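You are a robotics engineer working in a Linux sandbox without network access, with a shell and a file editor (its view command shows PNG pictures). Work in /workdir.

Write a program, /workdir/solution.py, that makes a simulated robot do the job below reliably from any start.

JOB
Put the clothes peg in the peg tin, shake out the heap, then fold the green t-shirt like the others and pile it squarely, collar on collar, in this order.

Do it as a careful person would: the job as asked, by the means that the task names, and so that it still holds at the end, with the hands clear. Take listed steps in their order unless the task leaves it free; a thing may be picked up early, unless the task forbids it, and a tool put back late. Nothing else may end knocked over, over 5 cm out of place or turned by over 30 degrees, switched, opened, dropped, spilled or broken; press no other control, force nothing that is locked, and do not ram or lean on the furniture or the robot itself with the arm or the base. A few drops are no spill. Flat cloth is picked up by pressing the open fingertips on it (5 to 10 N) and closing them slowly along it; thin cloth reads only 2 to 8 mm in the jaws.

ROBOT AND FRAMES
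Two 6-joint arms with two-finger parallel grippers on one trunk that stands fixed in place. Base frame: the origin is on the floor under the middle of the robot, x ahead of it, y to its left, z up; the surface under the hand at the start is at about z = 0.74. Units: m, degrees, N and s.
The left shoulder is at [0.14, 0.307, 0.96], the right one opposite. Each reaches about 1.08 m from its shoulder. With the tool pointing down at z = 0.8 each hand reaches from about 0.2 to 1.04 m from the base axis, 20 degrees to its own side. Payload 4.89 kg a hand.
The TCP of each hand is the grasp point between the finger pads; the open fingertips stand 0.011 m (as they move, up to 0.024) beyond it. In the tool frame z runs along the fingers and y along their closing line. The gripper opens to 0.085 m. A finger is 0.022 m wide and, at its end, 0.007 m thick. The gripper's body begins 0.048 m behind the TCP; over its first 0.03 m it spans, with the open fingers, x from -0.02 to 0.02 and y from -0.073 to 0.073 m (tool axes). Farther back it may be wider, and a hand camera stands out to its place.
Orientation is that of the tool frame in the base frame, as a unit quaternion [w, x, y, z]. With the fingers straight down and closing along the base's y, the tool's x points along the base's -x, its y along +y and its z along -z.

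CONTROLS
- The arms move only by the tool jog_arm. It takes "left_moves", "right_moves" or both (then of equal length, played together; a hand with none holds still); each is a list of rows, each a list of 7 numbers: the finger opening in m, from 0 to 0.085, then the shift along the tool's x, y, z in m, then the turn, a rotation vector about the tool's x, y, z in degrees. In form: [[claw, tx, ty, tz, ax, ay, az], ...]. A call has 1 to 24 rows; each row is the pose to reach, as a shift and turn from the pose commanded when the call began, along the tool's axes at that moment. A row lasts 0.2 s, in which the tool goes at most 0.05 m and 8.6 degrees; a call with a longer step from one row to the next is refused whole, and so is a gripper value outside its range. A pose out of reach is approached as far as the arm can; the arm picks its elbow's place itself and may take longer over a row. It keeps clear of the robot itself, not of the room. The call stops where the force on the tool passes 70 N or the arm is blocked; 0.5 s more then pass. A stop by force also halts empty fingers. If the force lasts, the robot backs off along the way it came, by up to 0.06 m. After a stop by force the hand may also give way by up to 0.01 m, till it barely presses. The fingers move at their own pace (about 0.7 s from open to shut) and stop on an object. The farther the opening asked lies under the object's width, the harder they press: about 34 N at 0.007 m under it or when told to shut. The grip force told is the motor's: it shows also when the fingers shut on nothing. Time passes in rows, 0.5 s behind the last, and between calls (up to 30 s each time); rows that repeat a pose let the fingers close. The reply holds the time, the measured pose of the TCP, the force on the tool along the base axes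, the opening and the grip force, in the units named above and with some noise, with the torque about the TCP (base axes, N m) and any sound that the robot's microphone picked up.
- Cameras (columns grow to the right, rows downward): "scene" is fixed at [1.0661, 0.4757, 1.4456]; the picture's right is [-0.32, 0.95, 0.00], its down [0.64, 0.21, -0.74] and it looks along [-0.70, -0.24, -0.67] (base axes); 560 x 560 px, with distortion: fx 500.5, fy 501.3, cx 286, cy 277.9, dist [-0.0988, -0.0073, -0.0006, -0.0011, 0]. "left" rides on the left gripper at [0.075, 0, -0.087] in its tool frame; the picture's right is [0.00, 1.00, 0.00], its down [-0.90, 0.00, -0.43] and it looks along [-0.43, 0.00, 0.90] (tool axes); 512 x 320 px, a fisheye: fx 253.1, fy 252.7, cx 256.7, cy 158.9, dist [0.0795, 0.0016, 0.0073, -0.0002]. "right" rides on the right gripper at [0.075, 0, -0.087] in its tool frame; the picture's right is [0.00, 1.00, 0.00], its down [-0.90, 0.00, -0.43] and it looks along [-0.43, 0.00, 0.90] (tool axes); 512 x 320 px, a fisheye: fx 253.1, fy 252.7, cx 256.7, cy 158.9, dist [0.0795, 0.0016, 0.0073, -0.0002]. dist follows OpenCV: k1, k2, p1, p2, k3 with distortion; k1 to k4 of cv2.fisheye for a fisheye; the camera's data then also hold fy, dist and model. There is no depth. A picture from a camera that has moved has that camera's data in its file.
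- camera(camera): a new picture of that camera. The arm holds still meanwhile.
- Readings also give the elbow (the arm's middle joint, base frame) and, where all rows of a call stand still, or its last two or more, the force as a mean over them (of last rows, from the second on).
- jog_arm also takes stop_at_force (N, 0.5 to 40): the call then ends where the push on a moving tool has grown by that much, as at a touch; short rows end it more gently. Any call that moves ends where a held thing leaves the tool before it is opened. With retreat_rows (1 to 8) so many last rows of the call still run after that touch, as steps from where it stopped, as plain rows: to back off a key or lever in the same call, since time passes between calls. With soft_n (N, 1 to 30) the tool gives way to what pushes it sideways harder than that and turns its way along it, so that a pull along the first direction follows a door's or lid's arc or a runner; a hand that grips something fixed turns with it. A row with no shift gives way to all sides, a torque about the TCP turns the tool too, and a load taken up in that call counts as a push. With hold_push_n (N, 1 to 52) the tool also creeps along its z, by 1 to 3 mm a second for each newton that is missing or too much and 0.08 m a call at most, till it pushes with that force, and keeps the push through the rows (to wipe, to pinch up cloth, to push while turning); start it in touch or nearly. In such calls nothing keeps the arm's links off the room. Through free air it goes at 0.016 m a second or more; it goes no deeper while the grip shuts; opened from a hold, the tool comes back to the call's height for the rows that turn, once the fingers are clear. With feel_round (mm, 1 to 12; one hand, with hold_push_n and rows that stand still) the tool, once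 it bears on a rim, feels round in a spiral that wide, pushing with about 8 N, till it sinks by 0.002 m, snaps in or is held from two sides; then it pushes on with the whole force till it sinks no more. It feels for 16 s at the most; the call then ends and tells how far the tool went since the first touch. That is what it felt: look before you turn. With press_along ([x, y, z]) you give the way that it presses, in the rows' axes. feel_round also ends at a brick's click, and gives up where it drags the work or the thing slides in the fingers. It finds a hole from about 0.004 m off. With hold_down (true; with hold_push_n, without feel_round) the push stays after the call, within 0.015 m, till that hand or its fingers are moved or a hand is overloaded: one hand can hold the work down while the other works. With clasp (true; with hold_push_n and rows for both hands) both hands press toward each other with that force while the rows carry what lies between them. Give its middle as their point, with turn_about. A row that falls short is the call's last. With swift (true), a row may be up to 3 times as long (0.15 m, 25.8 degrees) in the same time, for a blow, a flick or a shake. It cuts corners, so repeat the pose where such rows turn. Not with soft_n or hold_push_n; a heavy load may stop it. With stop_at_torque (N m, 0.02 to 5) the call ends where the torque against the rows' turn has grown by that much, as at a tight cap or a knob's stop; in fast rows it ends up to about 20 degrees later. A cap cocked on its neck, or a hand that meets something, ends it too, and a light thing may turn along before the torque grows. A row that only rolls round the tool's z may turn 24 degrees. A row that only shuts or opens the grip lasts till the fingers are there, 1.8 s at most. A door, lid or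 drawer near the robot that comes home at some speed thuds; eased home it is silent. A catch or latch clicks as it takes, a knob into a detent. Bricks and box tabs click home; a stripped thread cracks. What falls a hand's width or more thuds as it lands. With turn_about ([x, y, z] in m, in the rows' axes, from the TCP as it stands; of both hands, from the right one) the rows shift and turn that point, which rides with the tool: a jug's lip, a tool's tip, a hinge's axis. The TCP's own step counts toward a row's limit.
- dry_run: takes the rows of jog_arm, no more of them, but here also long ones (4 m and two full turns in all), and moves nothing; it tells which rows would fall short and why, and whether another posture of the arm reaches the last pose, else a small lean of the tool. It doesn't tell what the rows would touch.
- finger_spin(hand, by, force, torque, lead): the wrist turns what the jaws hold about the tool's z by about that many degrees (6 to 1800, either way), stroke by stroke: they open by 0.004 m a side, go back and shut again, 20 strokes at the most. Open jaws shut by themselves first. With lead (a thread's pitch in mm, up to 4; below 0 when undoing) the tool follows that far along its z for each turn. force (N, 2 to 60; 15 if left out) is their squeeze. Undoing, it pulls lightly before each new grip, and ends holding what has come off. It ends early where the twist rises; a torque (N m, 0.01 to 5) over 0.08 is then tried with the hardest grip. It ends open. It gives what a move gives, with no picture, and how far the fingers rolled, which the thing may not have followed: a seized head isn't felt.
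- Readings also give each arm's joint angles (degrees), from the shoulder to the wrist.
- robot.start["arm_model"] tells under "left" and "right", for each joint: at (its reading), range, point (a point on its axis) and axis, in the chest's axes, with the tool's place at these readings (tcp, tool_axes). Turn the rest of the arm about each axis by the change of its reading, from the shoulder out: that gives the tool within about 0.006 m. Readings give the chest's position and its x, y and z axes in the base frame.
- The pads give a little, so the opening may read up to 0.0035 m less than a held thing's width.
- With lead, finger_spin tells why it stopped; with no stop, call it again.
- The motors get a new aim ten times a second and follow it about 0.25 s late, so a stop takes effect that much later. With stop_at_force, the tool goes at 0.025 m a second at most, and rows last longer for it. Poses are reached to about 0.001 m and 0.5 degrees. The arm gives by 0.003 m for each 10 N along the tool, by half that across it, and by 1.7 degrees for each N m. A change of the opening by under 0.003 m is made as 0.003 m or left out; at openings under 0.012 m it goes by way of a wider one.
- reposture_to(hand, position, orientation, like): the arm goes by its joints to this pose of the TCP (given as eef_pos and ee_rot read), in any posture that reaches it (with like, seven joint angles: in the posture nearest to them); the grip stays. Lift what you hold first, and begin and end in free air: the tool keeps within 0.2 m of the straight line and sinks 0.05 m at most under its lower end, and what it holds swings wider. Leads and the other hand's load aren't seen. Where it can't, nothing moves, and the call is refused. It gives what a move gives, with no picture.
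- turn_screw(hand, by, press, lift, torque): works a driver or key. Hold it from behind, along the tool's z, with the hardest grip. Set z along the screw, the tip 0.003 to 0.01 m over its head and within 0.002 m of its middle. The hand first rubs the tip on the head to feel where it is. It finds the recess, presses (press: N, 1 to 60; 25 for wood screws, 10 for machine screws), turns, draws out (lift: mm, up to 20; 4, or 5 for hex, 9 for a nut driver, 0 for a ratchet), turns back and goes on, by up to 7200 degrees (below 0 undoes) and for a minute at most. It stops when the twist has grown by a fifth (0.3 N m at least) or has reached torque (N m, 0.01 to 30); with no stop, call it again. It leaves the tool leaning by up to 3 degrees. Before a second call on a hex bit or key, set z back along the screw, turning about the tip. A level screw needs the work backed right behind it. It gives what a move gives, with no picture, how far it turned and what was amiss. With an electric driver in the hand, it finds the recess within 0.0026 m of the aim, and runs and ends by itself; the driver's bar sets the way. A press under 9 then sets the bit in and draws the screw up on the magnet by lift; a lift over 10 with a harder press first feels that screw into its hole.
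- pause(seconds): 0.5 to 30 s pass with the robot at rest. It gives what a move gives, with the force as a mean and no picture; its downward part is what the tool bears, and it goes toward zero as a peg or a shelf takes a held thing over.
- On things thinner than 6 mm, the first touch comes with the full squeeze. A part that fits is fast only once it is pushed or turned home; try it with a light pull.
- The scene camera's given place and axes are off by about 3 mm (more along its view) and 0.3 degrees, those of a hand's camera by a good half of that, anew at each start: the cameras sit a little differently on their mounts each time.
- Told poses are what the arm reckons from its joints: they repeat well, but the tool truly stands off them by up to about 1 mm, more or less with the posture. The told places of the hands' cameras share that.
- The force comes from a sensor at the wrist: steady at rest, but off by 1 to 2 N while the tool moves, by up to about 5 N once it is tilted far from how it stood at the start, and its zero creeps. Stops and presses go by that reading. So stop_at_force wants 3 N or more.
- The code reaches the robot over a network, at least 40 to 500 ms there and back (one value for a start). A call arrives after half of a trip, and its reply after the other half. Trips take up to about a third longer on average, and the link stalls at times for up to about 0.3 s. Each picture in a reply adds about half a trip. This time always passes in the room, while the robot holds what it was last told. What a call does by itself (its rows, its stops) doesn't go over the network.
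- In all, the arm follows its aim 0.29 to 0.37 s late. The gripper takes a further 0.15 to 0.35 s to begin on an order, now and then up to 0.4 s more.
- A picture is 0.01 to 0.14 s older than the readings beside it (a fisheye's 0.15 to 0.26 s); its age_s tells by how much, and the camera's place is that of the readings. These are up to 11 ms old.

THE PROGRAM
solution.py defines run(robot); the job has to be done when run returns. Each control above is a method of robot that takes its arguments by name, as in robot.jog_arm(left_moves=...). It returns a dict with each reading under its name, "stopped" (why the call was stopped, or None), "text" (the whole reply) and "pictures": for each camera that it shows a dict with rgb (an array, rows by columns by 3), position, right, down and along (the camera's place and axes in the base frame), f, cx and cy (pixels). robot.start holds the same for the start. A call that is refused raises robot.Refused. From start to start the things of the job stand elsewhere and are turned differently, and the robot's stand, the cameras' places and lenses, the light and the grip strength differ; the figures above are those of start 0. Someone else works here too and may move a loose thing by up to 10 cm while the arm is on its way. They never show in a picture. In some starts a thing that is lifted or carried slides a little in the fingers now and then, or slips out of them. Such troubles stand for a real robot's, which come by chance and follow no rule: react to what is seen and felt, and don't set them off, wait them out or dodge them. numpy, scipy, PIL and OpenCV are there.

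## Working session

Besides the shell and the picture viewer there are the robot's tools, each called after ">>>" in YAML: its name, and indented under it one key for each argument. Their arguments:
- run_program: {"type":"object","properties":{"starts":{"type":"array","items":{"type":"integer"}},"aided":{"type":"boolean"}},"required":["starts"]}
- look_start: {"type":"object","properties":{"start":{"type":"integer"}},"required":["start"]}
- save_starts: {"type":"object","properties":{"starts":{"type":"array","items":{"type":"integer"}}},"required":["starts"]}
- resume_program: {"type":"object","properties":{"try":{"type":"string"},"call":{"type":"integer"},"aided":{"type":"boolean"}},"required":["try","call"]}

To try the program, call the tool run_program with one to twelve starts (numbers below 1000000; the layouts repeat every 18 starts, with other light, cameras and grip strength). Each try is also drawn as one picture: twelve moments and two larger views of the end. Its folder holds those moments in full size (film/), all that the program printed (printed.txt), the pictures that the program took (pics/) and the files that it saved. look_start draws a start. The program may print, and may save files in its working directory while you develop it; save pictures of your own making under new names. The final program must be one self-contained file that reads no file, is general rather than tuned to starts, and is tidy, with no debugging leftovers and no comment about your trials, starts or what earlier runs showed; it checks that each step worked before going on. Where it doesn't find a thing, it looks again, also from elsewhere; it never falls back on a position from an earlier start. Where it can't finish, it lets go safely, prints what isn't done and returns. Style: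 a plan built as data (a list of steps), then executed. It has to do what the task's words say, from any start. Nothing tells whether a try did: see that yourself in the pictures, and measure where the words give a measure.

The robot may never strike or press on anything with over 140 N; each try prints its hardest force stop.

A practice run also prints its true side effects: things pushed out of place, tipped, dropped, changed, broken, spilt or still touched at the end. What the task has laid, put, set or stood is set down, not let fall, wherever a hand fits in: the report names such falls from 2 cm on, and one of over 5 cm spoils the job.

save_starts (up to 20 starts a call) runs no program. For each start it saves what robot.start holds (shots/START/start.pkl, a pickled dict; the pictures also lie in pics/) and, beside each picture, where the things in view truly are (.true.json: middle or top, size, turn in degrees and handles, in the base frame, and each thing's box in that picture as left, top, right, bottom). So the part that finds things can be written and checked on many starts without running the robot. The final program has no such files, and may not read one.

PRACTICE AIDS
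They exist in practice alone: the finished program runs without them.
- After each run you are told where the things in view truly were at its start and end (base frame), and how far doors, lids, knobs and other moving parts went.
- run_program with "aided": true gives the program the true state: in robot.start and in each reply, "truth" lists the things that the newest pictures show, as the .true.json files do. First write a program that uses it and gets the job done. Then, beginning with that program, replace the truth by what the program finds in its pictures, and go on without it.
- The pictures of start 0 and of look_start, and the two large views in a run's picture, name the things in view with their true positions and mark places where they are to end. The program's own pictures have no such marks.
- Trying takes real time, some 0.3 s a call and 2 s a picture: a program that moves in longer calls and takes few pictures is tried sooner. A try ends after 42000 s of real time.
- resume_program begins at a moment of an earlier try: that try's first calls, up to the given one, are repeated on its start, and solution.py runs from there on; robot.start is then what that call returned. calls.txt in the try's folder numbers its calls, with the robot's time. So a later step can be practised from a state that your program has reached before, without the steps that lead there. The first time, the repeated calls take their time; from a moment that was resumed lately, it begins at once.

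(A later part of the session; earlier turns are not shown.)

```bash
cd /workdir && cat src/c_see.py
```

```text
# ---------------------------------------------------------------- pictures

OPEN_FINGERS = [np.array(outline) for outline in (
    [[0, 300], [48, 250], [105, 246], [148, 190], [175, 192], [177, 235], [160, 305], [352, 305], [335, 235],
     [338, 190], [364, 189], [410, 245], [465, 247], [511, 300], [511, 319], [0, 319]],)]
FINGERS_FIRST_ROW = 160


def grown(mask, pixels):
    disc = cv2.getStructuringElement(cv2.MORPH_ELLIPSE, (2 * pixels + 1,) * 2)
    return cv2.dilate(mask.astype(np.uint8), disc) > 0


def shrunk(mask, pixels):
    return ~grown(~mask, pixels)


def patches(mask, least=1):
    """The connected parts of a mask, the largest first."""
    _, labels, stats, _ = cv2.connectedComponentsWithStats(mask.astype(np.uint8))
    areas = stats[1:, cv2.CC_STAT_AREA]
    return [labels == index + 1 for index in np.argsort(-areas)[:20] if areas[index] >= least]


class View:
    """A picture with its camera. Colours are told apart by the ratios green : red and blue : green."""

    def __init__(self, picture, fingers_open=True, tints=None):
        self.tints = tints
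        self.rgb = np.asarray(picture["rgb"], np.float32)
        self.eye = np.array(picture["position"], float)
        self.axes = np.array([picture["right"], picture["down"], picture["along"]], float)
        self.focal = np.array([picture["f"], picture.get("fy", picture["f"])])
        self.middle = np.array([picture["cx"], picture["cy"]])
        self.dist = np.array(picture.get("dist", np.zeros(5)), float)
        self.fisheye = picture.get("model") == "fisheye"
        red, green, blue = np.moveaxis(np.log(cv2.GaussianBlur(self.rgb, (0, 0), 0.8) + 6), -1, 0)
        self.greenness, self.blueness, self.lightness = green - red, blue - green, red
        self.clear = np.ones(red.shape, np.float32)
        if self.fisheye and fingers_open:
            cv2.fillPoly(self.clear, OPEN_FINGERS, 0)
        elif self.fisheye:
            self.clear[FINGERS_FIRST_ROW:] = 0

    def project(self, points):
        """The pixels of points in the base frame; far outside where the lens doesn't see them."""
        x, y, z = np.moveaxis(((points - self.eye) @ self.axes.T).astype(np.float32), -1, 0)
        k = self.dist.tolist()
        if self.fisheye:
            radius = np.hypot(x, y) + 1e-9
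            angle = np.arctan2(radius, z)
            s = angle * angle
            scale = angle * (1 + s * (k[0] + s * (k[1] + s * (k[2] + s * k[3])))) / radius
            x, y, seen = x * scale, y * scale, angle < 1.3
        else:
            x, y = x / np.maximum(z, 1e-2), y / np.maximum(z, 1e-2)
            s = x * x + y * y
            scale = 1 + s * (k[0] + s * (k[1] + s * k[4]))
            x, y, seen = (x * scale + 2 * k[2] * x * y + k[3] * (s + 2 * x * x),
                          y * scale + k[2] * (s + 2 * y * y) + 2 * k[3] * x * y, s < 1.2)
        return np.where(seen[..., None], np.stack([x, y], -1) * self.focal + self.middle, -99).astype(np.float32)

    def shirt(self):
        """The pixels of green cloth."""
        share = (self.greenness - self.tints.table_greenness) / (self.tints.greenness - self.tints.table_greenness)
        not_blue = self.blueness < self.tints.blueness + 0.21
        core = grown(shrunk((share > 0.6) & not_blue, 1), 1)
        return core | (grown(core, 1) & not_blue & (share > 0.4))

    def pile(self):
        """The pixels of blue things."""
        cool = self.greenness + self.blueness
        sure = shrunk((self.blueness > self.tints.blueness + 0.26)
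                      & (cool > self.tints.greenness + self.tints.blueness + 0.08), 2)
        if sure.sum() < 50:
            return sure
        blueness, coolness = np.median(self.blueness[sure]), np.median(cool[sure])
        core = grown(shrunk((self.blueness > blueness - 0.15) & (cool > coolness - 0.25), 1), 1)
        return core | (grown(core, 1) & (cool > coolness - 0.5) & (self.blueness > blueness - 0.35))


class Chart:
    """Pictures laid flat on a level plane, in cells of equal size."""

    def __init__(self, views, height, middle, half_size, cell=0.0025):
        self.views, self.cell = views, cell
        self.corner = np.asarray(middle, float) - half_size
        rows, columns = (np.arange(int(2 * half / cell)) * cell for half in np.broadcast_to(half_size, 2))
        self.grid = self.corner + np.stack(np.meshgrid(rows, columns, indexing="ij"), -1)
        points = np.dstack([self.grid, np.full(self.grid.shape[:2], height)])
        self.pixels = [view.project(points) for view in views]
        self.seen_by = self.layers(lambda view: view.clear) > 0.99
        self.seen = self.seen_by.any(0)
        distances = np.array([length(self.grid - view.eye[:2]) for view in views])
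        self.nearest = np.argmin(distances + 10 * ~self.seen_by, axis=0)

    def layers(self, quantity):
        return np.array([cv2.remap(quantity(view).astype(np.float32), pixels, None, cv2.INTER_LINEAR)
                         for view, pixels in zip(self.views, self.pixels)])

    def of(self, quantity):
        """A quantity in each cell, taken from the camera that is most nearly over it."""
        return np.take_along_axis(self.layers(quantity), self.nearest[None], 0)[0] * self.seen

    def of_colours(self):
        """The logarithms of red, green and blue in each cell."""
        return np.log(np.dstack([self.of(lambda view: view.rgb[..., k]) for k in range(3)]) + 20)

    def mean_over(self, cells, offsets):
        """For each cell, the mean of the cells that lie at these offsets from it."""
        steps = np.round(offsets / self.cell).astype(int)
        radius = np.abs(steps).max()
        kernel = np.zeros((2 * radius + 1,) * 2, np.float32)
        kernel[tuple((steps + radius).T)] = 1
        return cv2.filter2D(np.asarray(cells, np.float32), -1, kernel / kernel.sum(), borderType=cv2.BORDER_CONSTANT)

    def at(self, cells, points):
        index = np.moveaxis((np.asarray(points) - self.corner) / self.cell, -1, 0)
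        return ndimage.map_coordinates(np.asarray(cells, np.float32), index, order=1, mode="nearest")

    def cells(self, distance):
        return max(1, int(round(distance / self.cell)))

    def area(self, mask):
        return mask.sum() * self.cell ** 2

    def against_surroundings(self, quantity):
        """For each picture, a quantity less its median over the neighbourhood; NaN where it isn't seen."""
        result = []
        for layer, seen in zip(self.layers(quantity), self.seen_by):
            if seen.any():
                stride = self.cells(0.015)
                coarse = ndimage.median_filter(np.where(seen, layer, np.median(layer[seen]))[::stride, ::stride], 15)
                layer = layer - cv2.resize(coarse, layer.shape[::-1])
            result.append(np.where(seen, layer, np.nan))
        return np.array(result)

    def agreed(self, masks):
        """Where all pictures that see a place find the same, as they do only at about the plane's height."""
        near = [grown(mask, self.cells(0.012)) | ~seen for mask, seen in zip(masks, self.seen_by)]
        return np.all(near, axis=0) & np.take_along_axis(masks, self.nearest[None], 0)[0]

    def is_whole(self, mask):
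        inside = np.zeros_like(mask)
        inside[1:-1, 1:-1] = self.seen[1:-1, 1:-1]
        return not (grown(mask, 2) & ~inside).any()


Tints = namedtuple("Tints", "greenness blueness table_greenness")


def find_heap(chart):
    """The greenest spot of a chart, and the colours that the shirt and the table have in its camera."""
    greenness, blueness = chart.of(lambda view: view.greenness), chart.of(lambda view: view.blueness)
    green = np.where(chart.seen, np.minimum(greenness, 0.35) - 1.5 * np.maximum(0, blueness + 0.06), -0.3)
    place = chart.grid.reshape(-1, 2)[cv2.blur(green, (chart.cells(0.13),) * 2).argmax()]
    distance = np.where(chart.seen, length(chart.grid - place), np.inf)
    heap, around = distance < 0.05, np.abs(distance - 0.18) < 0.04
    if not heap.any() or not around.any() or np.median(greenness[heap]) < np.median(greenness[around]) + 0.17:
        return None, None
    return place, Tints(np.median(greenness[heap]), np.median(blueness[heap]), np.median(greenness[around]))


def find_peg(chart):
    """A slim red thing with nothing but table round it; its frame has x along it."""
    redness = chart.against_surroundings(lambda view: view.blueness / 3 - view.greenness)
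    strength = np.nan_to_num(np.take_along_axis(redness, chart.nearest[None], 0)[0])
    red = chart.agreed(redness > 0.09)
    found = []
    for patch in patches(grown(red, chart.cells(0.009))):
        peak = np.percentile(strength[patch & red], 90)
        frame, size = bounding_box(chart.grid[patch & (strength > 0.35 * peak)])
        rim = grown(patch, chart.cells(0.008)) & ~patch
        if 0.04 < size[0] < 0.095 and size[1] < 0.03 and chart.is_whole(patch):
            found.append((peak - 2 * np.abs(strength[rim]).mean() - 4 * abs(size[0] - 0.072), frame))
    score, frame = max(found, key=lambda entry: entry[0], default=(0, None))
    return frame if score > 0.03 else None


def find_tin(chart):
    """A yellow thing with a square rim and plain table round it."""
    colours = chart.of_colours()
    slopes = np.stack([ndimage.gaussian_filter(colours, [0.003 / chart.cell] * 2 + [0], order) / chart.cell
                       for order in ([1, 0, 0], [0, 1, 0])], -1) * shrunk(chart.seen, 3)[..., None, None]
    square = SQUARE[[0, 1, 2, 3, 0]] * TIN_WIDTH
    busy = np.tanh(length(length(slopes)) / 20)
    yellow = chart.of(lambda view: (view.blueness < -0.33) & (view.greenness < 0.06))
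    best = (0.2, None)
    for angle in range(0, 90, 5):
        frame = Frame([0, 0], angle)
        strengths = np.tanh(np.linalg.norm(slopes @ frame.axes.T.astype(np.float32), axis=2) / 20)
        lengthwise = strengths[..., 1] - strengths[..., 0]
        sides = [chart.mean_over(lengthwise * (-1) ** k, frame.base(np.linspace(*square[k:k + 2], 21)[3:-3]))
                 for k in range(4)]
        score = (np.min(sides, 0) + np.mean(sides, 0) - 1.5 * chart.mean_over(busy, along_lines(frame.base(1.7 * square)))
                 - (chart.mean_over(yellow, along_lines(frame.base(0.9 * square))) < 0.5))
        if score.max() > best[0]:
            best = (score.max(), Frame(chart.grid.reshape(-1, 2)[score.argmax()], angle))
    DBG('tin score', best[0])  #dbg
    return best[1]


def lies_in_tin(chart, tin):
    """Whether something as large as the peg, and much redder than the tin, lies on its floor."""
    floor = np.abs(tin.local(chart.grid)).max(-1) < 0.42 * TIN_WIDTH
    redness = chart.of(lambda view: view.blueness / 3 - view.greenness)
    red = floor & (redness > np.median(redness[floor]) + 0.3)
    DBG('red in tin', chart.area(red) * 1e4, np.percentile(redness[floor], [10, 50, 80, 93]))  #dbg
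    return chart.area(red) > 0.0003


Pile = namedtuple("Pile", "frame length width")


def find_pile(chart):
    """The top shirt of the pile; its frame lies in its middle, with x toward the collar."""
    for patch in patches(chart.of(View.pile) > 0.5, 0.05 / chart.cell ** 2):
        points = chart.grid[patch]
        frame, size = bounding_box(points)
        if chart.area(patch) < 0.85 * size.prod() or not 1.15 < size[0] / size[1] < 1.6 or not chart.is_whole(patch):
            continue
        x, y = frame.local(points).T
        flanks = np.abs(np.abs(y) / size[1] - 0.45) < 0.02
        if np.ptp(x[flanks]) / 2 + x[flanks].min() > 0:
            frame, x, y = Frame(frame.origin, frame.angle + 180), -x, -y
        stations = np.linspace(-0.4, 0.3, 15) * size[0]
        edges = np.array([[f(y[np.abs(x - station) < 0.005]) for f in (np.min, np.max)] for station in stations])
        slope, offset = np.polyfit(stations, edges.mean(1), 1)
        frame = Frame(frame.base([0, offset]), frame.angle + np.degrees(slope))
        x = frame.local(points)[:, 0]
        return Pile(Frame(frame.base([(x.min() + x.max()) / 2, 0]), frame.angle), np.ptp(x), np.median(np.diff(edges)))
    return None


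def find_table_edge(chart, things):
    """The table's near edge: the sharpest straight change of colour between the robot and the things."""
    colours = [chart.of(lambda view: view.greenness), chart.of(lambda view: view.blueness)]
    depths, best = np.arange(-0.16, -0.008, 0.004), (-1, None)
    for angle in np.arange(-25, 25.1, 1.0):
        local = Frame([0, 0], angle).local(things)
        frame = Frame(local[:, 0].min() * heading(angle), angle)
        line = np.stack(np.meshgrid(depths, np.linspace(local[:, 1].min(), local[:, 1].max(), 40), indexing="ij"), -1)
        inner, outer = frame.base(line + [0.007, 0]), frame.base(line - [0.007, 0])
        seen = (chart.at(chart.seen, inner) > 0.99) & (chart.at(chart.seen, outer) > 0.99)
        steps = [np.clip(chart.at(colour, inner) - chart.at(colour, outer), -0.12, 0.12) * seen for colour in colours]
        score = np.hypot(*np.mean(steps, axis=2))
        if score.max() > best[0]:
            best = (score.max(), Frame(frame.base([depths[score.argmax()], 0]), angle))
    return best[1]


class Outline:
    """The green shirt as it is seen from above."""

    def __init__(self, chart):
        self.chart = chart
        self.green = chart.of(View.shirt) > 0.5
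        parts = patches(shrunk(grown(self.green, 2), 2), 0.001 / chart.cell ** 2)
        if not parts:
            raise Setback("the green t-shirt isn't in view")
        self.mask = ndimage.binary_fill_holes(parts[0])
        self.points = chart.grid[self.mask]
        self.middle = self.points.mean(0)
        self.area = chart.area(self.mask)
        inside, outside = (cv2.distanceTransform(mask.astype(np.uint8), cv2.DIST_L2, 5)
                           for mask in (self.mask, ~self.mask))
        self.depths = cv2.GaussianBlur(inside - outside, (0, 0), 1) * chart.cell

    def depth(self, points):
        """How far points lie inside the outline; negative outside."""
        return self.chart.at(self.depths, points)

    def tip(self, direction, among=slice(None)):
        """Where to pinch the tip that points most nearly in a direction, and the way that it points."""
        end = extreme(self.points[among], direction, 0.005)
        outward = unit(end - self.points[length(self.points - end) < 0.06].mean(0))
        return Frame(end - INSET * outward, bearing(outward))

    def is_pointed(self, direction):
        reach = self.points @ direction
        return self.chart.area(reach > reach.max() - 0.1) < 0.0125

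    def hem_corners(self, bench):
        """The tip for each hand, if it is the straight hem with its square corners that lies farthest away."""
        depths = bench.local(self.points)[:, 0]
        tips = {hand: self.tip([1, SIDE[hand]] @ bench.axes, depths > depths.max() - 0.2) for hand in HANDS}
        left, right = (tip.base([INSET, 0]) for tip in tips.values())
        side = 0.08 * heading(bearing(left - right) + 90)
        astray = np.abs(self.depth(along_lines([left + side, left, right, right + side]))).max()
        DBG('hem?', length(left - right), astray)  #dbg
        return tips if astray < 0.035 and 0.86 < length(left - right) / SHIRT_WIDTH < 1.07 else None

    def shows_print(self):
        """Whether the light, thin strokes of the print on the shirt's front are to be seen."""
        lightness = self.chart.of(lambda view: view.lightness)
        inner = self.depths > 0.012
        disc = cv2.getStructuringElement(cv2.MORPH_ELLIPSE, (self.chart.cells(0.05),) * 2)
        background = np.maximum(cv2.morphologyEx(lightness, cv2.MORPH_OPEN, disc), np.median(lightness[inner]))
        DBG('print area', *[self.chart.area(inner & (lightness > background + t)) * 1e4 for t in (0.3, 0.45, 0.6)])  #dbg
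        return self.chart.area(inner & (lightness > background + 0.45)) > 0.0008

    def cuts(self, frame, axis, stations):
        """Where lines across one axis of a frame enter and leave the outline; NaN where they miss it."""
        local = frame.local(self.points)
        cuts = [local[np.abs(local[:, axis] - station) < 0.004, 1 - axis] for station in stations]
        return np.array([[cut.min(), cut.max()] if len(cut) else [np.nan] * 2 for cut in cuts])


Body = namedtuple("Body", "frame width skew reach roughness")


def find_body(outline, angle):
    """The shirt's body: a straight hem, lying against an angle, between two parallel sides.
    The frame stands in the middle of the hem, with x along the body; reach is the way to the collar."""
    right, left = (extreme(outline.points, heading(angle + turn)) for turn in (-135, 135))
    frame = Frame((left + right) / 2, bearing(left - right) - 90)
    stations = np.linspace(0.1, 0.45, 12) * SHIRT_LENGTH
    sides = outline.cuts(frame, 0, stations)
    if np.isnan(sides).any():
        return None
    slope, offset = np.polyfit(stations, sides.mean(1), 1)
    frame = Frame(frame.base([0, offset]), frame.angle + np.degrees(np.arctan(slope)))
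    sides = outline.cuts(frame, 0, stations)
    width = np.median(np.diff(sides))
    stations = np.linspace(-0.4, 0.4, 61) * width
    ends = outline.cuts(frame, 1, stations)
    if np.isnan(ends).any() or width < 0.6 * SHIRT_WIDTH:
        return None
    hem, top = ends.T
    skew, start = np.polyfit(stations, hem, 1)
    roughness = max(np.ptp(sides, axis=0).max(), np.ptp(hem - skew * stations))
    peaks = [top[np.abs(stations - side * 0.085) < 0.045].max() for side in SIDE.values()]
    collar_shows = min(peaks) > top[np.abs(stations) < 0.03].min() + 0.007
    DBG('collar', np.array(peaks) - start, top[np.abs(stations) < 0.03].min() - start, collar_shows)  #dbg
    reach = np.mean(peaks) - start if collar_shows else SHIRT_LENGTH
    return Body(Frame(frame.base([start, 0]), frame.angle), width, skew, reach, roughness)
```

```bash
cd /workdir && sed -n 1,420p src/e_job.py
```

```text
# ---------------------------------------------------------------- the job

STILL = {"rows": 1}
V = dict(flap=0.21, stretch=0.004, along=0.008, bias=0.0, over=0.02, low=0.01)
HIGH = SHIRT_LENGTH + 0.04


def shakes(leg_at):
    """Two sharp shakes; leg_at gives the leg that takes the hands so far ahead and up."""
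    return [leg_at(0.07, 0.1) | {"pace": FLING}, STILL, leg_at(0, 0) | {"pace": FLING}, STILL] * 2


class Job:
    """The steps of the job and what they have found out. The bench frame stands on the table's near edge,
    midway between the pile and the tin, with x running away from the robot."""

    def __init__(self, robot):
        self.robot = robot
        self.arms = Arms(robot)
        self.bench = self.lane = self.pile = self.pile_top = self.tin = self.peg = None
        self.tints = {}
        self.span = self.hem_hand = self.hem_side = self.body = self.half = None

    @property
    def table(self):
        return self.arms.table

    def above(self, place, height):
        return np.r_[place[:2], self.table + height]

    # ------------------------------------------------------------ looking

    def view(self, camera):
        picture = self.robot.camera(camera=camera)["pictures"][camera]
        return View(picture, camera not in HANDS or self.arms.gap(camera) > 0.08, self.tints.get(camera))

    def survey(self, middle):
        """Pictures of the table round a place, from both empty hands."""
        x = np.clip(middle[0] - 0.1, 0.4, 0.58)
        self.arms.move({hand: Goal(self.above([x, middle[1] + 0.22 * SIDE[hand]], 0.55), pointing_down(0, -12), OPEN)
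                        for hand in HANDS}, STILL)
        return [self.view(hand) for hand in HANDS]

    def peer_goal(self, hand, place, height, ahead=0.04):
        """The pose from which a hand's camera looks on a place as steeply as the arm's reach allows."""
        for pitch in range(-15, 25, 3):
            shift = ahead - height * np.tan(np.radians(pitch + 15))
            goal = Goal(self.above(place + [shift, 0], height), pointing_down(0, pitch), OPEN)
            if not self.arms.must_lean(hand, goal):
                break
        return goal

    def find_things(self):
        whole_table = dict(middle=[0.65, 0], half_size=np.array([0.55, 1.0]), cell=0.004)
        heap, self.tints["scene"] = find_heap(Chart([self.view("scene")], self.table + 0.06, [0.7, 0], np.array([0.38, 0.5]), 0.005))
        heap = np.array([0.6, 0.0]) if heap is None else heap
        for offset in ([0.6, 0], [0.5, -0.12], [0.68, 0.12]):
            views = self.survey(np.add(offset, [0, heap[1]]))
            for hand, view in zip(HANDS, views):
                view.tints = self.tints[hand] = find_heap(Chart([view], self.table + 0.06, heap, 0.3, 0.005))[1]
            if not all(view.tints for view in views):
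                continue
            self.tints["scene"] = self.tints["scene"] or self.tints["right"]
            low, high = (Chart(views, self.table + height, **whole_table) for height in (0.008, TIN_HEIGHT))
            self.peg, self.tin, self.pile = find_peg(low), find_tin(high), find_pile(high)
            SHOW('things', high, peg=self.peg, tin=self.tin, pile=self.pile)  #dbg
            if self.peg and self.tin and self.pile:
                things = np.vstack([self.pile_corners(), self.peg.origin, self.tin.origin])
                self.bench = find_table_edge(low, things)
                return
        raise Setback("the heap, the peg, the tin and the pile aren't all to be seen")

    def pile_corners(self):
        return self.pile.frame.base(SQUARE * [self.pile.length, self.pile.width])

    def look_at_pile(self):
        for _ in range(3):
            expected = self.pile.frame.origin
            self.arms.move({"right": self.peer_goal("right", expected, 0.42)}, STILL)
            chart = Chart([self.view("right")], self.pile_top - 0.005, expected, 0.36)
            pile = find_pile(chart) or find_pile(Chart(self.survey(expected + [0, 0.3]), self.pile_top, expected, 0.5))
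            SHOW('pile', chart, pile=pile)  #dbg
            if pile:
                self.pile = pile
                if length(pile.frame.origin - expected) < 0.03:
                    return
        raise Setback("the pile isn't to be seen")

    def measure_pile(self):
        self.pile_top = self.table + 0.04
        self.look_at_pile()
        self.arms.move({"right": Goal(self.above(self.pile.frame.origin, 0.1), pointing_down(), 0.03)})
        self.pile_top = self.arms.touch_down("right", 0.11)
        self.arms.move(self.arms.shifted(["right"], 0.08 * UP))
        self.look_at_pile()

    # ------------------------------------------------------------ the peg

    def search(self, finder, height, near):
        for offset in ([0, 0], [-0.1, -0.15], [0.1, 0.1]):
            views = self.survey(near + [0.05, -0.22] + offset)
            found = finder(Chart(views, self.table + height, near, 0.45, 0.004))
            if found:
                return found
        raise Setback("the peg or its tin is no longer to be seen")

    def pick_up_peg(self):
        arms, hand = self.arms, "left"
        heights = [0.2, 0.075]
        for _ in range(8):
            yaw = self.peg_yaw(hand)
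            arms.move({hand: Goal(self.above(self.peg.origin, heights[0]), pointing_down(yaw), OPEN)}, STILL)
            chart = Chart([self.view(hand)], self.table + 0.01, self.peg.origin, 0.18, 0.0015)
            peg = find_peg(chart)
            SHOW('peg', chart, peg=peg)  #dbg
            if peg and length(peg.origin - self.peg.origin) < 0.02:
                heights.pop(0)
            else:
                heights = [0.2, 0.075]
                arms.move({hand: Goal(self.above(arms.position[hand], 0.2))})
            self.peg = peg or self.search(find_peg, 0.008, self.peg.origin)
            if not heights:
                break
        else:
            raise Setback("the peg doesn't keep still")
        arms.move({hand: Goal(self.above(self.peg.origin, 0.06), pointing_down(self.peg_yaw(hand)), 0.04), "rows": 3},
                  {hand: Goal(self.above(self.peg.origin, 0.03))}, pace=GENTLE)
        ground = arms.touch_down(hand, 0.06)
        arms.move(arms.shifted([hand], 0.002 * UP), {hand: Goal(opening=0.006)}, {"rows": 3}, pace=GENTLE)
        arms.move(arms.shifted([hand], 0.1 * UP), pace=STEADY)
        if not 0.0095 < arms.gap(hand) < 0.025:
            raise Setback("the peg isn't between the fingers")
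        arms.table = ground

    def peg_yaw(self, hand):
        return self.arms.easy_yaw(hand, self.peg.origin, self.peg.angle)

    def look_at_tin(self, hand, height):
        """Centres a hand's camera over the tin."""
        for _ in range(4):
            expected = self.tin.origin
            yaw = self.arms.easy_yaw(hand, expected, self.tin.angle + 45, 90)
            self.arms.move({hand: Goal(self.above(expected + 0.06 * heading(yaw), height), pointing_down(yaw, -8))},
                           STILL)
            view = self.view(hand)
            chart = Chart([view], self.table + TIN_HEIGHT, expected, 0.22, 0.002)
            tin = find_tin(chart)
            SHOW('tin', chart, tin=tin)  #dbg
            self.tin = tin or find_tin(Chart([self.view("scene")], self.table + 0.03, expected, 0.25)) or self.tin
            if tin and length(tin.origin - expected) < 0.025:
                return view
            height += 0.0 if tin else 0.08
        raise Setback("the tin isn't to be seen")

    def put_peg_in_tin(self):
        arms, hand = self.arms, "left"
        self.look_at_tin(hand, 0.24)
        yaw = arms.easy_yaw(hand, self.tin.origin, self.tin.angle + 45, 90)
        arms.move({hand: Goal(self.above(self.tin.origin, 0.1), pointing_down(yaw))},
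                  {hand: Goal(self.above(self.tin.origin, TIN_HEIGHT + 0.01)), "pace": GENTLE}, pace=STEADY)
        if arms.touch_down(hand, TIN_HEIGHT + 0.02) > self.table + 0.018:
            arms.move(arms.shifted([hand], 0.08 * UP))
            raise Setback("the peg met the tin's rim")
        arms.move({hand: Goal(opening=0.028)}, {"rows": 3}, pace=GENTLE)
        arms.move(arms.shifted([hand], 0.09 * UP), {hand: Goal(opening=OPEN)}, pace=GENTLE)

    def peg_is_in_tin(self):
        self.arms.move({"left": Goal(opening=OPEN)})
        view = self.look_at_tin("left", 0.2)
        return lies_in_tin(Chart([view], self.table + 0.012, self.tin.origin, 0.07, 0.0015), self.tin)

    def stow_peg(self):
        if not self.peg_is_in_tin():
            self.pick_up_peg()
            self.put_peg_in_tin()
            if not self.peg_is_in_tin():
                raise Setback("the peg isn't in the tin")
        self.mark_lane()

    # ------------------------------------------------------------ the room on the table

    def mark_lane(self):
        right = self.bench.local(self.pile_corners())[:, 1].max()
        left = self.bench.local(self.tin.base(SQUARE * TIN_WIDTH))[:, 1].min()
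        self.bench = Frame(self.bench.base([0, (left + right) / 2]), self.bench.angle)
        self.lane = left - right

    def at(self, depth, side, height):
        return self.above(self.bench.base([depth, side]), height)

    def depth_of(self, x):
        """The depth on the bench that lies this far ahead of the robot."""
        return (x - self.bench.origin[0]) / self.bench.axes[0, 0]

    @property
    def hang_depth(self):
        return max(0.17, self.depth_of(0.5))

    def from_pile(self, places):
        """How far places are from the pile; negative on it."""
        return (np.abs(self.pile.frame.local(places)) - [self.pile.length / 2, self.pile.width / 2]).max(-1)

    def room(self, places):
        """How far places are from the pile, from the tin and from the sides of the lane behind them."""
        from_tin = np.abs(self.tin.local(places)).max(-1) - TIN_WIDTH / 2
        return np.min([self.from_pile(places), from_tin, 0.32 - np.abs(self.bench.local(places)[..., 1])], axis=0)

    # ------------------------------------------------------------ handling cloth

    def see_shirt(self, depth=0.38, height=0.005):
        middle = self.bench.base([depth, 0])
        return Outline(Chart(self.survey(middle), self.table + height, middle, np.array([0.52, 0.65])))

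    def pinch(self, grips, coming_turns):
        """Pinches up the cloth at a frame for each hand, closing across the frame's x.
        The wrists are set so that they can make their coming turns."""
        arms, over, down = self.arms, {}, {"pace": STEADY}
        for hand, grip in grips.items():
            yaw = arms.easy_yaw(hand, grip.origin, grip.angle, coming_turn=coming_turns[hand])
            ground = self.pile_top if self.from_pile(grip.origin) < 0.02 else self.table
            over[hand] = Goal(np.r_[grip.origin, ground + 0.13], pointing_down(yaw), 0.05)
            down[hand] = Goal(np.r_[grip.origin, ground + 0.008])
        arms.move(over, down)
        with suppress(Setback):
            arms.move({"rows": 6}, arms.shifted(grips, 0.004 * UP, SHUT) | {"rows": 4}, pace=GENTLE, hold_push_n=7)
        if not all(arms.holds(hand) for hand in grips):
            arms.move(arms.shifted(grips, 0.001 * UP, SHUT), {"rows": 3}, pace=GENTLE)
        if not all(arms.holds(hand) for hand in grips):
            raise Setback("a pinch caught no cloth")

    def take_corners(self, tips):
        """Pinches up a corner for each hand and turns it to point away from the other hand."""
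        arms, grips = self.arms, {}
        for hand, tip in tips.items():
            places = along_lines([tip.origin, tip.base([-0.07, 0])])
            free = (self.room(places) > 0.035) & (self.bench.local(places)[:, 0] > 0.02)
            if not free.any():
                raise Setback("the shirt's tip lies where it can't be pinched")
            place = places[free][0]
            upright = arms.upright_margin(hand, place) > -0.02
            grips[hand] = Frame(place, tip.angle if upright else np.degrees(arms.reach[hand].azimuth(place)))
        turns = {hand: wrap(self.bench.angle + 90 * SIDE[hand] - grip.angle) for hand, grip in grips.items()}
        self.pinch(grips, turns)
        arms.move({hand: Goal(self.above(tip.base([-0.04, 0]), 0.14),
                              Rotation.from_euler("z", turns[hand], degrees=True) * arms.wished[hand])
                   for hand, tip in tips.items()})

    def check_hold(self, hands=HANDS):
        if not all(self.arms.holds(hand) for hand in hands):
            raise Setback("the shirt has slipped out of the fingers")

    def let_go(self, legs):
        self.check_hold()
        self.arms.move(*legs, pace=GENTLE)

    # ------------------------------------------------------------ shaking out

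    def grab_heap(self, hand):
        arms = self.arms
        outline = self.see_shirt(0.3, 0.04)
        fit = np.min([outline.depth(outline.points), self.room(outline.points) - 0.06,
                      arms.upright_margin(hand, outline.points), self.bench.local(outline.points)[:, 0] - 0.04], axis=0)
        grip = Frame(outline.points[fit.argmax()], self.bench.angle + 90)
        SHOW('heap', outline.chart, mask=outline.mask, dots=[grip.origin])  #dbg
        if outline.area < 0.2 * SHIRT_AREA:
            rotation = pointing_down(arms.easy_yaw(hand, grip.origin, grip.angle))
            arms.move({hand: Goal(self.above(grip.origin, 0.2), rotation), OTHER[hand]: self.watch_goal(OTHER[hand])},
                      {hand: Goal(self.above(grip.origin, 0.06)), "pace": STEADY}, {hand: Goal(opening=SHUT)}, {"rows": 2})
            if arms.holds(hand):
                return
        arms.move({OTHER[hand]: self.watch_goal(OTHER[hand])})
        self.pinch({hand: grip}, {hand: 0})

    def watch_goal(self, hand):
        """The pose from which a hand sees the shirt hang from the other one."""
        return Goal(self.at(self.hang_depth - 0.03, 0.44 * SIDE[hand], 0.27),
                    pointing_down(self.bench.angle - 10 * SIDE[hand], 0, -60 * SIDE[hand]), OPEN)

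    def hang(self, hand):
        """Lets the shirt hang free from one hand; gives how far down it reaches."""
        arms, other, side = self.arms, OTHER[hand], SIDE[hand]
        legs = [{hand: Goal(self.at(self.hang_depth, 0.12 * side, 0.4))}]
        if arms.holds(other):
            arms.move(legs.pop() | {other: Goal(self.at(self.hang_depth, -0.18 * side, 0.3))})
            self.check_hold([hand])
            legs = [{other: Goal(opening=OPEN)}, {"rows": 2}]
        arms.move(*legs, {hand: Goal(self.at(self.hang_depth, 0, 0.88)), other: self.watch_goal(other)}, {"rows": 3})
        self.check_hold([hand])
        view = self.view(other)
        drops, depths = np.meshgrid(np.arange(0, 0.95, 0.005), np.arange(-0.2, 0.2, 0.005), indexing="ij")
        plane = arms.position[hand] - drops[..., None] * UP + depths[..., None] * np.r_[self.bench.axes[0], 0]
        cloth = patches(cv2.remap(view.shirt() * view.clear, view.project(plane), None, cv2.INTER_LINEAR) > 0.5, 100)
        DBG('hang', drops[cloth[0]].max() if cloth else 0)  #dbg
        return drops[cloth[0]].max() if cloth else SHIRT_LENGTH / 2

    def see_trailed(self, hand, near, height, *legs):
        """Runs the legs; then a free hand looks at the part of the shirt that lies near a place."""
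        self.arms.move(*legs, {hand: self.peer_goal(hand, near + [0, 0.05 * SIDE[hand]], height, 0)}, STILL)
        self.check_hold([OTHER[hand]])
        return Outline(Chart([self.view(hand)], self.table + 0.006, near, 0.4))

    def take_far_corners(self):
        """Passes the shirt from hand to hand by its lowest tip, till they hold two corners that lie far apart:
        as a rule a pointed one of the hem and a blunt shoulder."""
        hand, depth = "right", self.hang_depth
        self.grab_heap(hand)
        for count in range(4):
            self.span, side = self.hang(hand), SIDE[hand]
            outline = self.see_trailed(
                OTHER[hand], self.bench.base([depth, -0.07 * side]), 0.27,
                {hand: Goal(self.at(depth, -0.1 * side, self.span + 0.01)), "rows": 4},
                {hand: Goal(self.at(depth, 0.23 * side, max(0.14, self.span - 0.25))), "pace": STEADY})
            hand, direction = OTHER[hand], -side * self.bench.axes[1]
            SHOW('tip', outline.chart, mask=outline.mask, dots=[outline.tip(direction).origin])  #dbg
            self.take_corners({hand: outline.tip(direction)})
            if count and self.span > 0.85 * SHIRT_LENGTH:
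                self.hem_hand = hand if outline.is_pointed(direction) else OTHER[hand]
                return
        raise Setback("the shirt doesn't come to hang at its full length")

    def trail(self, hand, width, drop):
        """Shakes the shirt between the hands and trails its lower part onto the table;
        one hand then lets go and looks at it."""
        arms, side = self.arms, SIDE[hand]

        def both(depth, height, apart=width, **timing):
            return {each: Goal(self.at(depth, SIDE[each] * apart / 2, height)) for each in HANDS} | timing

        near, far = 0.1, np.clip(self.depth_of(0.92), 0.42, 0.5)
        low = max(0.14, drop + 0.05 - (far - near))
        arms.move(both(self.hang_depth, HIGH), *shakes(lambda ahead, up: both(self.hang_depth + ahead, HIGH + up)),
                  both(far + 0.04, drop + 0.08, rows=5))
        arms.move(both(far, drop), both(near, low, min(width, 0.56)), both(near, 0.1, 0.38), pace=STEADY)
        return self.see_trailed(hand, self.bench.base([far - 0.03, 0]), 0.4, {hand: Goal(opening=OPEN)}, {"rows": 3},
                                {hand: Goal(self.at(near, 0.19 * side, 0.25)),
                                 OTHER[hand]: Goal(self.at(near, -0.24 * side, 0.11))})

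    def stretch(self, most):
        """Lifts the shirt and draws the hands apart till it is taut; gives how far apart they then are."""
        hold = Hold(self.arms, self.bench.angle)
        hold.width = 0.72 * SHIRT_WIDTH
        self.arms.move(hold.at(self.bench, self.hang_depth + 0.05, 0.3), hold.at(self.bench, self.hang_depth, HIGH))
        self.check_hold()
        self.arms.move(hold.at(self.bench, self.hang_depth, HIGH, slack=hold.width - most),
                       pace=Pace(0.01, 8), stop_at_force=3.5)
        self.check_hold()
        DBG('width', Hold(self.arms).width)  #dbg
        return Hold(self.arms).width

    def take_hem(self):
        """The hands take the lowest corner in turn, till the hem hangs lowest; then they take its two corners."""
        hand, width, drop = self.hem_hand, self.span - 0.15, 0.48
        for _ in range(7):
            outline = self.trail(hand, width, drop)
            corners = outline.hem_corners(self.bench)
            tips = corners or {hand: outline.tip(heading(self.bench.angle + 15 * SIDE[hand]))}
            SHOW('trail', outline.chart, mask=outline.mask, dots=[tip.origin for tip in tips.values()])  #dbg
            DBG('trail', hand, drop, *[self.bench.local(tip.origin) for tip in tips.values()])  #dbg
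            hand = OTHER[hand]
            if corners:
                self.arms.move({hand: Goal(opening=OPEN)}, {"rows": 3}, self.arms.shifted([hand], 0.13 * UP, OPEN))
            self.take_corners(tips)
            width = self.stretch(SHIRT_DIAGONAL - 2 * INSET) - 0.025
            if corners and width < SHIRT_WIDTH:
                return self.lay_by_hem(-1)
            drop = np.interp(width, [0.43, 0.66], [0.65, 0.48])
        raise Setback("the hands don't find the hem")

    def lay_by_hem(self, hem_side):
        """Shakes the shirt by its hem and lays it out with the hem far from the robot (1) or near it (-1)."""
        hold, lane = Hold(self.arms, self.bench.angle), Frame(self.bench.base([0, -0.01]), self.bench.angle)
        hold.width -= 0.006
        self.arms.move(*shakes(lambda ahead, up: hold.at(lane, self.hang_depth + ahead, HIGH + up, 0.02)), {"rows": 2})
        if hem_side < 0:
            start, end = hold.farthest(lane, 0.74, HIGH), 0.05
            legs = [hold.at(lane, start, HIGH, pace=FLING if start < 0.55 else BRISK),
                    hold.at(lane, start, HIGH - 0.08, rows=2)]
        else:
            end = hold.farthest(lane, 0.76, 0.01) - 0.05
            start = max(end - SHIRT_LENGTH - 0.05, -0.05, self.depth_of(0.29))
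            legs = [hold.at(lane, start, HIGH, pace=STEADY), STILL, hold.at(lane, start, min(0.56, 0.85 * (end - start)))]
        self.arms.move(*legs, hold.at(lane, end - 0.13 * hem_side, 0.07))
        self.arms.move(hold.at(lane, end - 0.05 * hem_side, 0.012), hold.at(lane, end, 0.01), pace=GENTLE)
        self.let_go(hold.release(lane, end, 0.01, 0.02 * hem_side))
        self.hem_side = hem_side

    def spread(self):
        """Takes the shirt up by its hem and lays it out anew, till it lies open with its front up.
        Laying it the other way round turns it over."""
        for attempt in range(6):
            outline = self.see_shirt()
            front_up = outline.shows_print()
            body = find_body(outline, self.bench.angle + 90 + 90 * self.hem_side)
            SHOW('flat', outline.chart, mask=outline.mask, lines=[body.frame.base(np.array([[.32, .5], [0, .5], [0, 0], [body.reach, 0], [0, 0], [0, -.5], [.32, -.5]]) * [1, body.width])] if body else [])  #dbg
            if not body:
                break
            overhang = 0.0
            if self.bench.local(body.frame.base([body.reach, 0]))[0] < 0.02:
                overhang, body = SHIRT_LENGTH - body.reach, body._replace(reach=SHIRT_LENGTH)
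            share = outline.area / SHIRT_AREA + 0.8 * overhang / SHIRT_LENGTH
            DBG('flat', share, _L['shirt'] and _L['shirt']['lies_open'], front_up, _plain(body))  #dbg
            is_open = (share > 0.86 - 0.025 * attempt and 0.92 < body.width / SHIRT_WIDTH < 1.06
                       and body.roughness < 0.04 and abs(body.skew) < 0.12)
            if is_open and front_up:
                self.body = body
                return
            if share < 0.55 + 0.06 * attempt:
                break
            self.take_corners({hand: outline.tip([self.hem_side, SIDE[hand]] @ self.bench.axes) for hand in HANDS})
            if self.stretch(SHIRT_WIDTH + 0.02) > SHIRT_WIDTH + 0.01:
                break
            self.lay_by_hem(-self.hem_side if not front_up and (is_open or attempt) else self.hem_side)
        raise Setback("the shirt doesn't come to lie open")

    # ------------------------------------------------------------ folding

    def crease_ends(self, half_length):
        """Where the hands pinch the halved shirt, from the middle of its fold with x toward the collar."""
```

```bash
cd /workdir && sed -n 421,900p src/e_job.py; cat src/z_plan.py
```

```text
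        return {"left": np.array([0.025, -self.pile.width / 2]), "right": np.array([half_length - 0.075, -self.pile.width / 2])}

    def place_for_half(self, way):
        """Where to lay the halved shirt, turned toward the pile, so that both folds have the most room to spare.
        The frame stands on the fold with the left hand at +y; the collar lies along x times way."""
        arms, best = self.arms, (-np.inf, None)
        origins = self.bench.base(np.mgrid[0.15:0.66:0.02, -0.1:0.26:0.02].reshape(2, -1).T)
        for turn in range(30, 91, 5):
            axes = Frame([0, 0], self.bench.angle - way * turn).axes
            margins = []
            for x, height in ((0.44 * way, 0.4), (0, 0.015)):
                hands = {hand: origins + [x, 0.23 * SIDE[hand]] @ axes for hand in HANDS}
                margins.append(arms.elbow_room(**hands) - 0.2)
                for hand, places in hands.items():
                    points = np.c_[places, np.full(len(places), self.table + height)]
                    margins += [0.06 - 10 * arms.shortfall(hand, points), places[:, 0] - 0.25]
            margins += [self.room(places) - 0.07 for places in hands.values()]
            hands = {hand: origins + way * end @ axes for hand, end in self.crease_ends(self.pile.length).items()}
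            margins.append(arms.elbow_room(**hands) - 0.18)
            for hand, places in hands.items():
                margins += [self.room(places) - 0.05, arms.upright_margin(hand, places) + 0.02,
                            self.bench.local(places)[:, 0] - 0.06]
            for corner in (SQUARE + [0.5, 0]) * [way * self.pile.length, self.pile.width]:
                places = origins + corner @ axes
                margins += [self.room(places) + 0.02, 0.4 - np.abs(self.bench.local(places)[:, 0] - 0.38)]
            score = np.min(margins, axis=0) + 0.1 * np.minimum(margins, 0.1).mean(0)
            if score.max() > best[0]:
                best = (score.max(), Frame(origins[score.argmax()], self.bench.angle - way * turn))
                worst = np.array(margins)[:, score.argmax()]  #dbg
        DBG('half place', way, best[0], self.bench.local(best[1].origin), best[1].angle - self.bench.angle, np.argsort(worst)[:4], np.sort(worst)[:4])  #dbg
        return best[1]

    def fold_in_half(self):
        """Lifts the shirt by the middles of its sides and lays it down with the hem's half underneath."""
        body, way = self.body, -self.hem_side
        place = self.place_for_half(way)
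        fold = body.reach - self.pile.length - 0.008
        sides = {hand: way * SIDE[hand] * (body.width / 2 - 0.022) for hand in HANDS}
        grips = {hand: Frame(body.frame.base([fold, y]), body.frame.angle + 90) for hand, y in sides.items()}
        here = Frame(body.frame.base([fold, 0]), body.frame.angle + 90 - 90 * way)
        self.pinch(grips, dict.fromkeys(HANDS, wrap(place.angle - here.angle)))
        hold = Hold(self.arms)
        self.arms.move(hold.at(here, 0, 0.42), hold.at(place, 0.44 * way, 0.4), pace=STEADY)
        self.check_hold()
        self.view("scene")  #dbg
        self.arms.move(hold.at(place, 0.44 * way, 0.35), hold.at(place, 0, 0.015), pace=STEADY)
        self.let_go(hold.release(place, 0, 0.015, -0.04 * way))
        self.half = Frame(place.origin, place.angle + 90 - 90 * way)

    def see_half(self):
        """The halved shirt: its frame, on the middle of the fold with x toward the collar, and its length."""
        outline = self.see_shirt(self.bench.local(self.half.base([0.15, 0]))[0])
        stations = np.linspace(-0.16, 0.16, 17)
        fold = outline.cuts(self.half, 1, stations)[:, 0]
        if np.isnan(fold).any():
            raise Setback("the halved shirt isn't where it was laid")
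        slope, offset = np.polyfit(stations, fold, 1)
        frame = Frame(self.half.base([offset, 0]), self.half.angle - np.degrees(np.arctan(slope)))
        sides = np.median(outline.cuts(frame, 0, np.linspace(0.03, 0.07, 5)), axis=0)
        frame = Frame(frame.base([0, sides.mean()]), frame.angle)
        half_length = outline.cuts(frame, 1, np.linspace(-0.12, 0.12, 31))[:, 1].max()
        SHOW('half', outline.chart, mask=outline.mask, pile=Pile(Frame(frame.base([half_length / 2, 0]), frame.angle), half_length, self.pile.width))  #dbg
        DBG('half', half_length, sides, slope, offset, np.ptp(fold - slope * stations))  #dbg
        if not (abs(half_length - self.pile.length) < 0.05 and np.ptp(sides) > 0.9 * SHIRT_WIDTH):
            raise Setback("the first fold isn't right")
        return frame, half_length

    def fold_onto_pile(self):
        """Lifts the halved shirt along one crease and lays it on the pile with both its sides turned under."""
        self.arms.move({"left": Goal(self.at(self.hang_depth, 0.25, 0.4))})
        self.look_at_pile()
        self.half, half_length = self.see_half()
        ends = self.crease_ends(half_length)
        self.pinch({hand: Frame(self.half.base(end), self.half.angle) for hand, end in ends.items()},
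                   dict.fromkeys(HANDS, wrap(self.pile.frame.angle - self.half.angle)))
        middle = (ends["left"] + ends["right"]) / 2
        self.lay_on_pile(Frame(self.half.base(middle), self.half.angle + 90), middle[0] - half_length / 2 + V['along'], 0, V['bias'], 0)

    def lay_on_pile(self, here, station, inset, bias, wider):
        arms, hold, width = self.arms, Hold(self.arms), self.pile.width + wider
        top, flap = self.pile_top - self.table, V['flap']
        hold.width += V['stretch']
        arms.move(hold.at(here, 0.03, 0.15), hold.at(here, 0.1, width + flap + 0.08), pace=STEADY)
        self.check_hold()
        for short, hold.pitch in product(np.arange(0, 0.3, 0.04), (0, -12, -24, -36)):
            place = Frame(self.pile.frame.base([station - short, -self.pile.width / 2]), self.pile.frame.angle + 90)
            first = Frame(place.base([0, -bias]), place.angle)
            over = [hold.at(first, width - flap - 0.01, top + width + flap + 0.03), {"rows": 3}]
            out = [hold.at(first, width - flap - 0.01, top + width + flap - 0.02), hold.at(first, width - 0.1, top + width + 0.1 - V['low']),
                   hold.at(first, width + V['over'], top + width - V['over'] - V['low'])]
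            back = [hold.at(place, width / 2, top + width / 2 + 0.02), hold.at(place, 0.02 + inset, top + 0.02)]
            release = hold.release(place, 0.02 + inset, top + 0.02, -0.035)
            if arms.can_move(over[0], *out, *back, release[2], release[3]):
                break
        else:
            raise Setback("both hands can't reach the pile")
        DBG('lay', short, hold.pitch, station, inset, bias, wider)  #dbg
        arms.move(*over, pace=STEADY)
        self.check_hold()
        self.view("scene")  #dbg
        arms.move(*out, pace=GENTLE)
        self.view("scene")  #dbg
        arms.move(*back, pace=GENTLE)
        self.let_go(release)

    def see_piled(self):
        self.arms.move(self.arms.shifted(HANDS, [0.12, 0, 0.12]), {"left": Goal(self.at(self.hang_depth, 0.1, 0.35))},
                       {"right": self.peer_goal("right", self.pile.frame.origin, 0.42)}, STILL)
        outline = Outline(Chart([self.view("right")], self.pile_top + 0.008, self.pile.frame.origin, 0.45, 0.002))
        SHOW('final', outline.chart, mask=outline.mask, pile=self.pile)  #dbg
        local = self.pile.frame.local(outline.points)  #dbg
        DBG('final', local.min(0), local.max(0), self.pile.length / 2, self.pile.width / 2, _L['shirt'] and _L['shirt']['top_z'] - self.pile_top)  #dbg
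        return outline

    def slide(self, grip, shift):
        """Pinches the folded shirt through all its layers and draws it along."""
        arms = self.arms
        self.pinch({"right": grip}, {"right": 0})
        start = arms.position["right"][:2]
        arms.move({"right": Goal(np.r_[start, self.pile_top + 0.018])}, {"right": Goal(np.r_[start + shift, self.pile_top + 0.018])},
                  {"right": Goal(np.r_[start + shift, self.pile_top + 0.006])}, {"right": Goal(opening=0.06)}, {"rows": 3},
                  {"right": Goal(np.r_[start + shift, self.pile_top + 0.1])}, pace=GENTLE)

    def check_pile(self):
        frame, size = self.pile.frame, np.array([self.pile.length, self.pile.width])
        bias, wider = V['bias'], 0
        for attempt in range(3):
            outline = self.see_piled()
            local = frame.local(outline.points)
            offset = (local.min(0) + local.max(0)) / 2
            if length(offset) > 0.03:
                self.slide(Frame(frame.base(offset + [0.06, 0]), frame.angle), -offset @ frame.axes)
                continue
            stations = np.linspace(-0.13, 0.1, 12)
            near, far = outline.cuts(frame, 0, stations).T
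            edge = np.poly1d(np.polyfit(stations, near, 1))
            fold = outline.cuts(frame, 1, np.median(near) + np.linspace(0.025, 0.22, 12))[:, 0]
            DBG('edges', near, far, fold)  #dbg
            ends = {"left": fold[0] + 0.03, "right": local[:, 0].max() - 0.075}
            grips = {hand: Frame(frame.base([x, edge(x) + 0.015]), frame.angle) for hand, x in ends.items()}
            self.pinch(grips, dict.fromkeys(HANDS, 0))
            here = Frame((grips["left"].origin + grips["right"].origin) / 2, bearing(grips["left"].origin - grips["right"].origin) - 90)
            bias += fold[0] - fold[6:].min()
            wider += size[1] / 2 - np.median(far)
            self.lay_on_pile(here, -0.022, 0.015, bias, wider)
        self.see_piled()

    def free_hands(self):
        """Sets down whatever the hands hold, in the middle of the lane, and lifts them clear."""
        arms = self.arms
        holding = [hand for hand in HANDS if arms.opening[hand] < 0.01 and arms.gap(hand) > arms.opening[hand] + 0.0006]
        arms.move({hand: Goal(np.maximum(arms.position[hand], [0.38, -np.inf, self.table + 0.2])) for hand in HANDS},
                  pace=STEADY)
        if holding and self.lane:
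            sides = {hand: SIDE[hand] * (0.14 * (len(holding) - 1) if hand in holding else 0.35) for hand in HANDS}
            arms.move({hand: Goal(self.at(self.hang_depth + 0.2, sides[hand], 0.6), pointing_down()) for hand in HANDS},
                      {hand: Goal(self.at(0.15, sides[hand], 0.07)) for hand in holding})
        arms.move({hand: Goal(opening=OPEN) for hand in HANDS}, {"rows": 3})
        if holding:
            arms.move(arms.shifted(holding, 0.15 * UP))


# ---------------------------------------------------------------- the plan

Step = namedtuple("Step", "name action back_to")
PLAN = [
    Step("find the things", Job.find_things, Job.find_things),
    Step("measure the pile", Job.measure_pile, Job.find_things),
    Step("put the peg in the tin", Job.stow_peg, Job.stow_peg),
    Step("take the shirt by two far corners", Job.take_far_corners, Job.take_far_corners),
    Step("take it by its hem", Job.take_hem, Job.take_far_corners),
    Step("shake it out and spread it", Job.spread, Job.take_far_corners),
    Step("fold it in half", Job.fold_in_half, Job.take_far_corners),
    Step("fold its sides under and pile it", Job.fold_onto_pile, Job.take_far_corners),
    Step("see that it lies squarely", Job.check_pile, Job.take_far_corners),
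]
MOST_SETBACKS = 8


def run(robot):
    job = Job(robot)
    index = setbacks = 0
    index = RESUME(job)  #dbg
    while index < len(PLAN):
        step = PLAN[index]
        STEP(step.name, job)  #dbg
        try:
            step.action(job)
            index += 1
        except (Setback, robot.Refused) as setback:
            print(f"Setback in '{step.name}': {setback}")
            DBG('SETBACK', setback)  #dbg
            for _ in range(3):
                try:
                    job.free_hands()
                    break
                except (Setback, robot.Refused):
                    continue
            setbacks += 1
            if setbacks > MOST_SETBACKS:
                print("Not done: " + "; ".join(step.name for step in PLAN[index:]))
                return
            index = [other.action for other in PLAN].index(step.back_to)
    print("Done: the peg is in its tin and the green t-shirt lies folded on the pile.")
```

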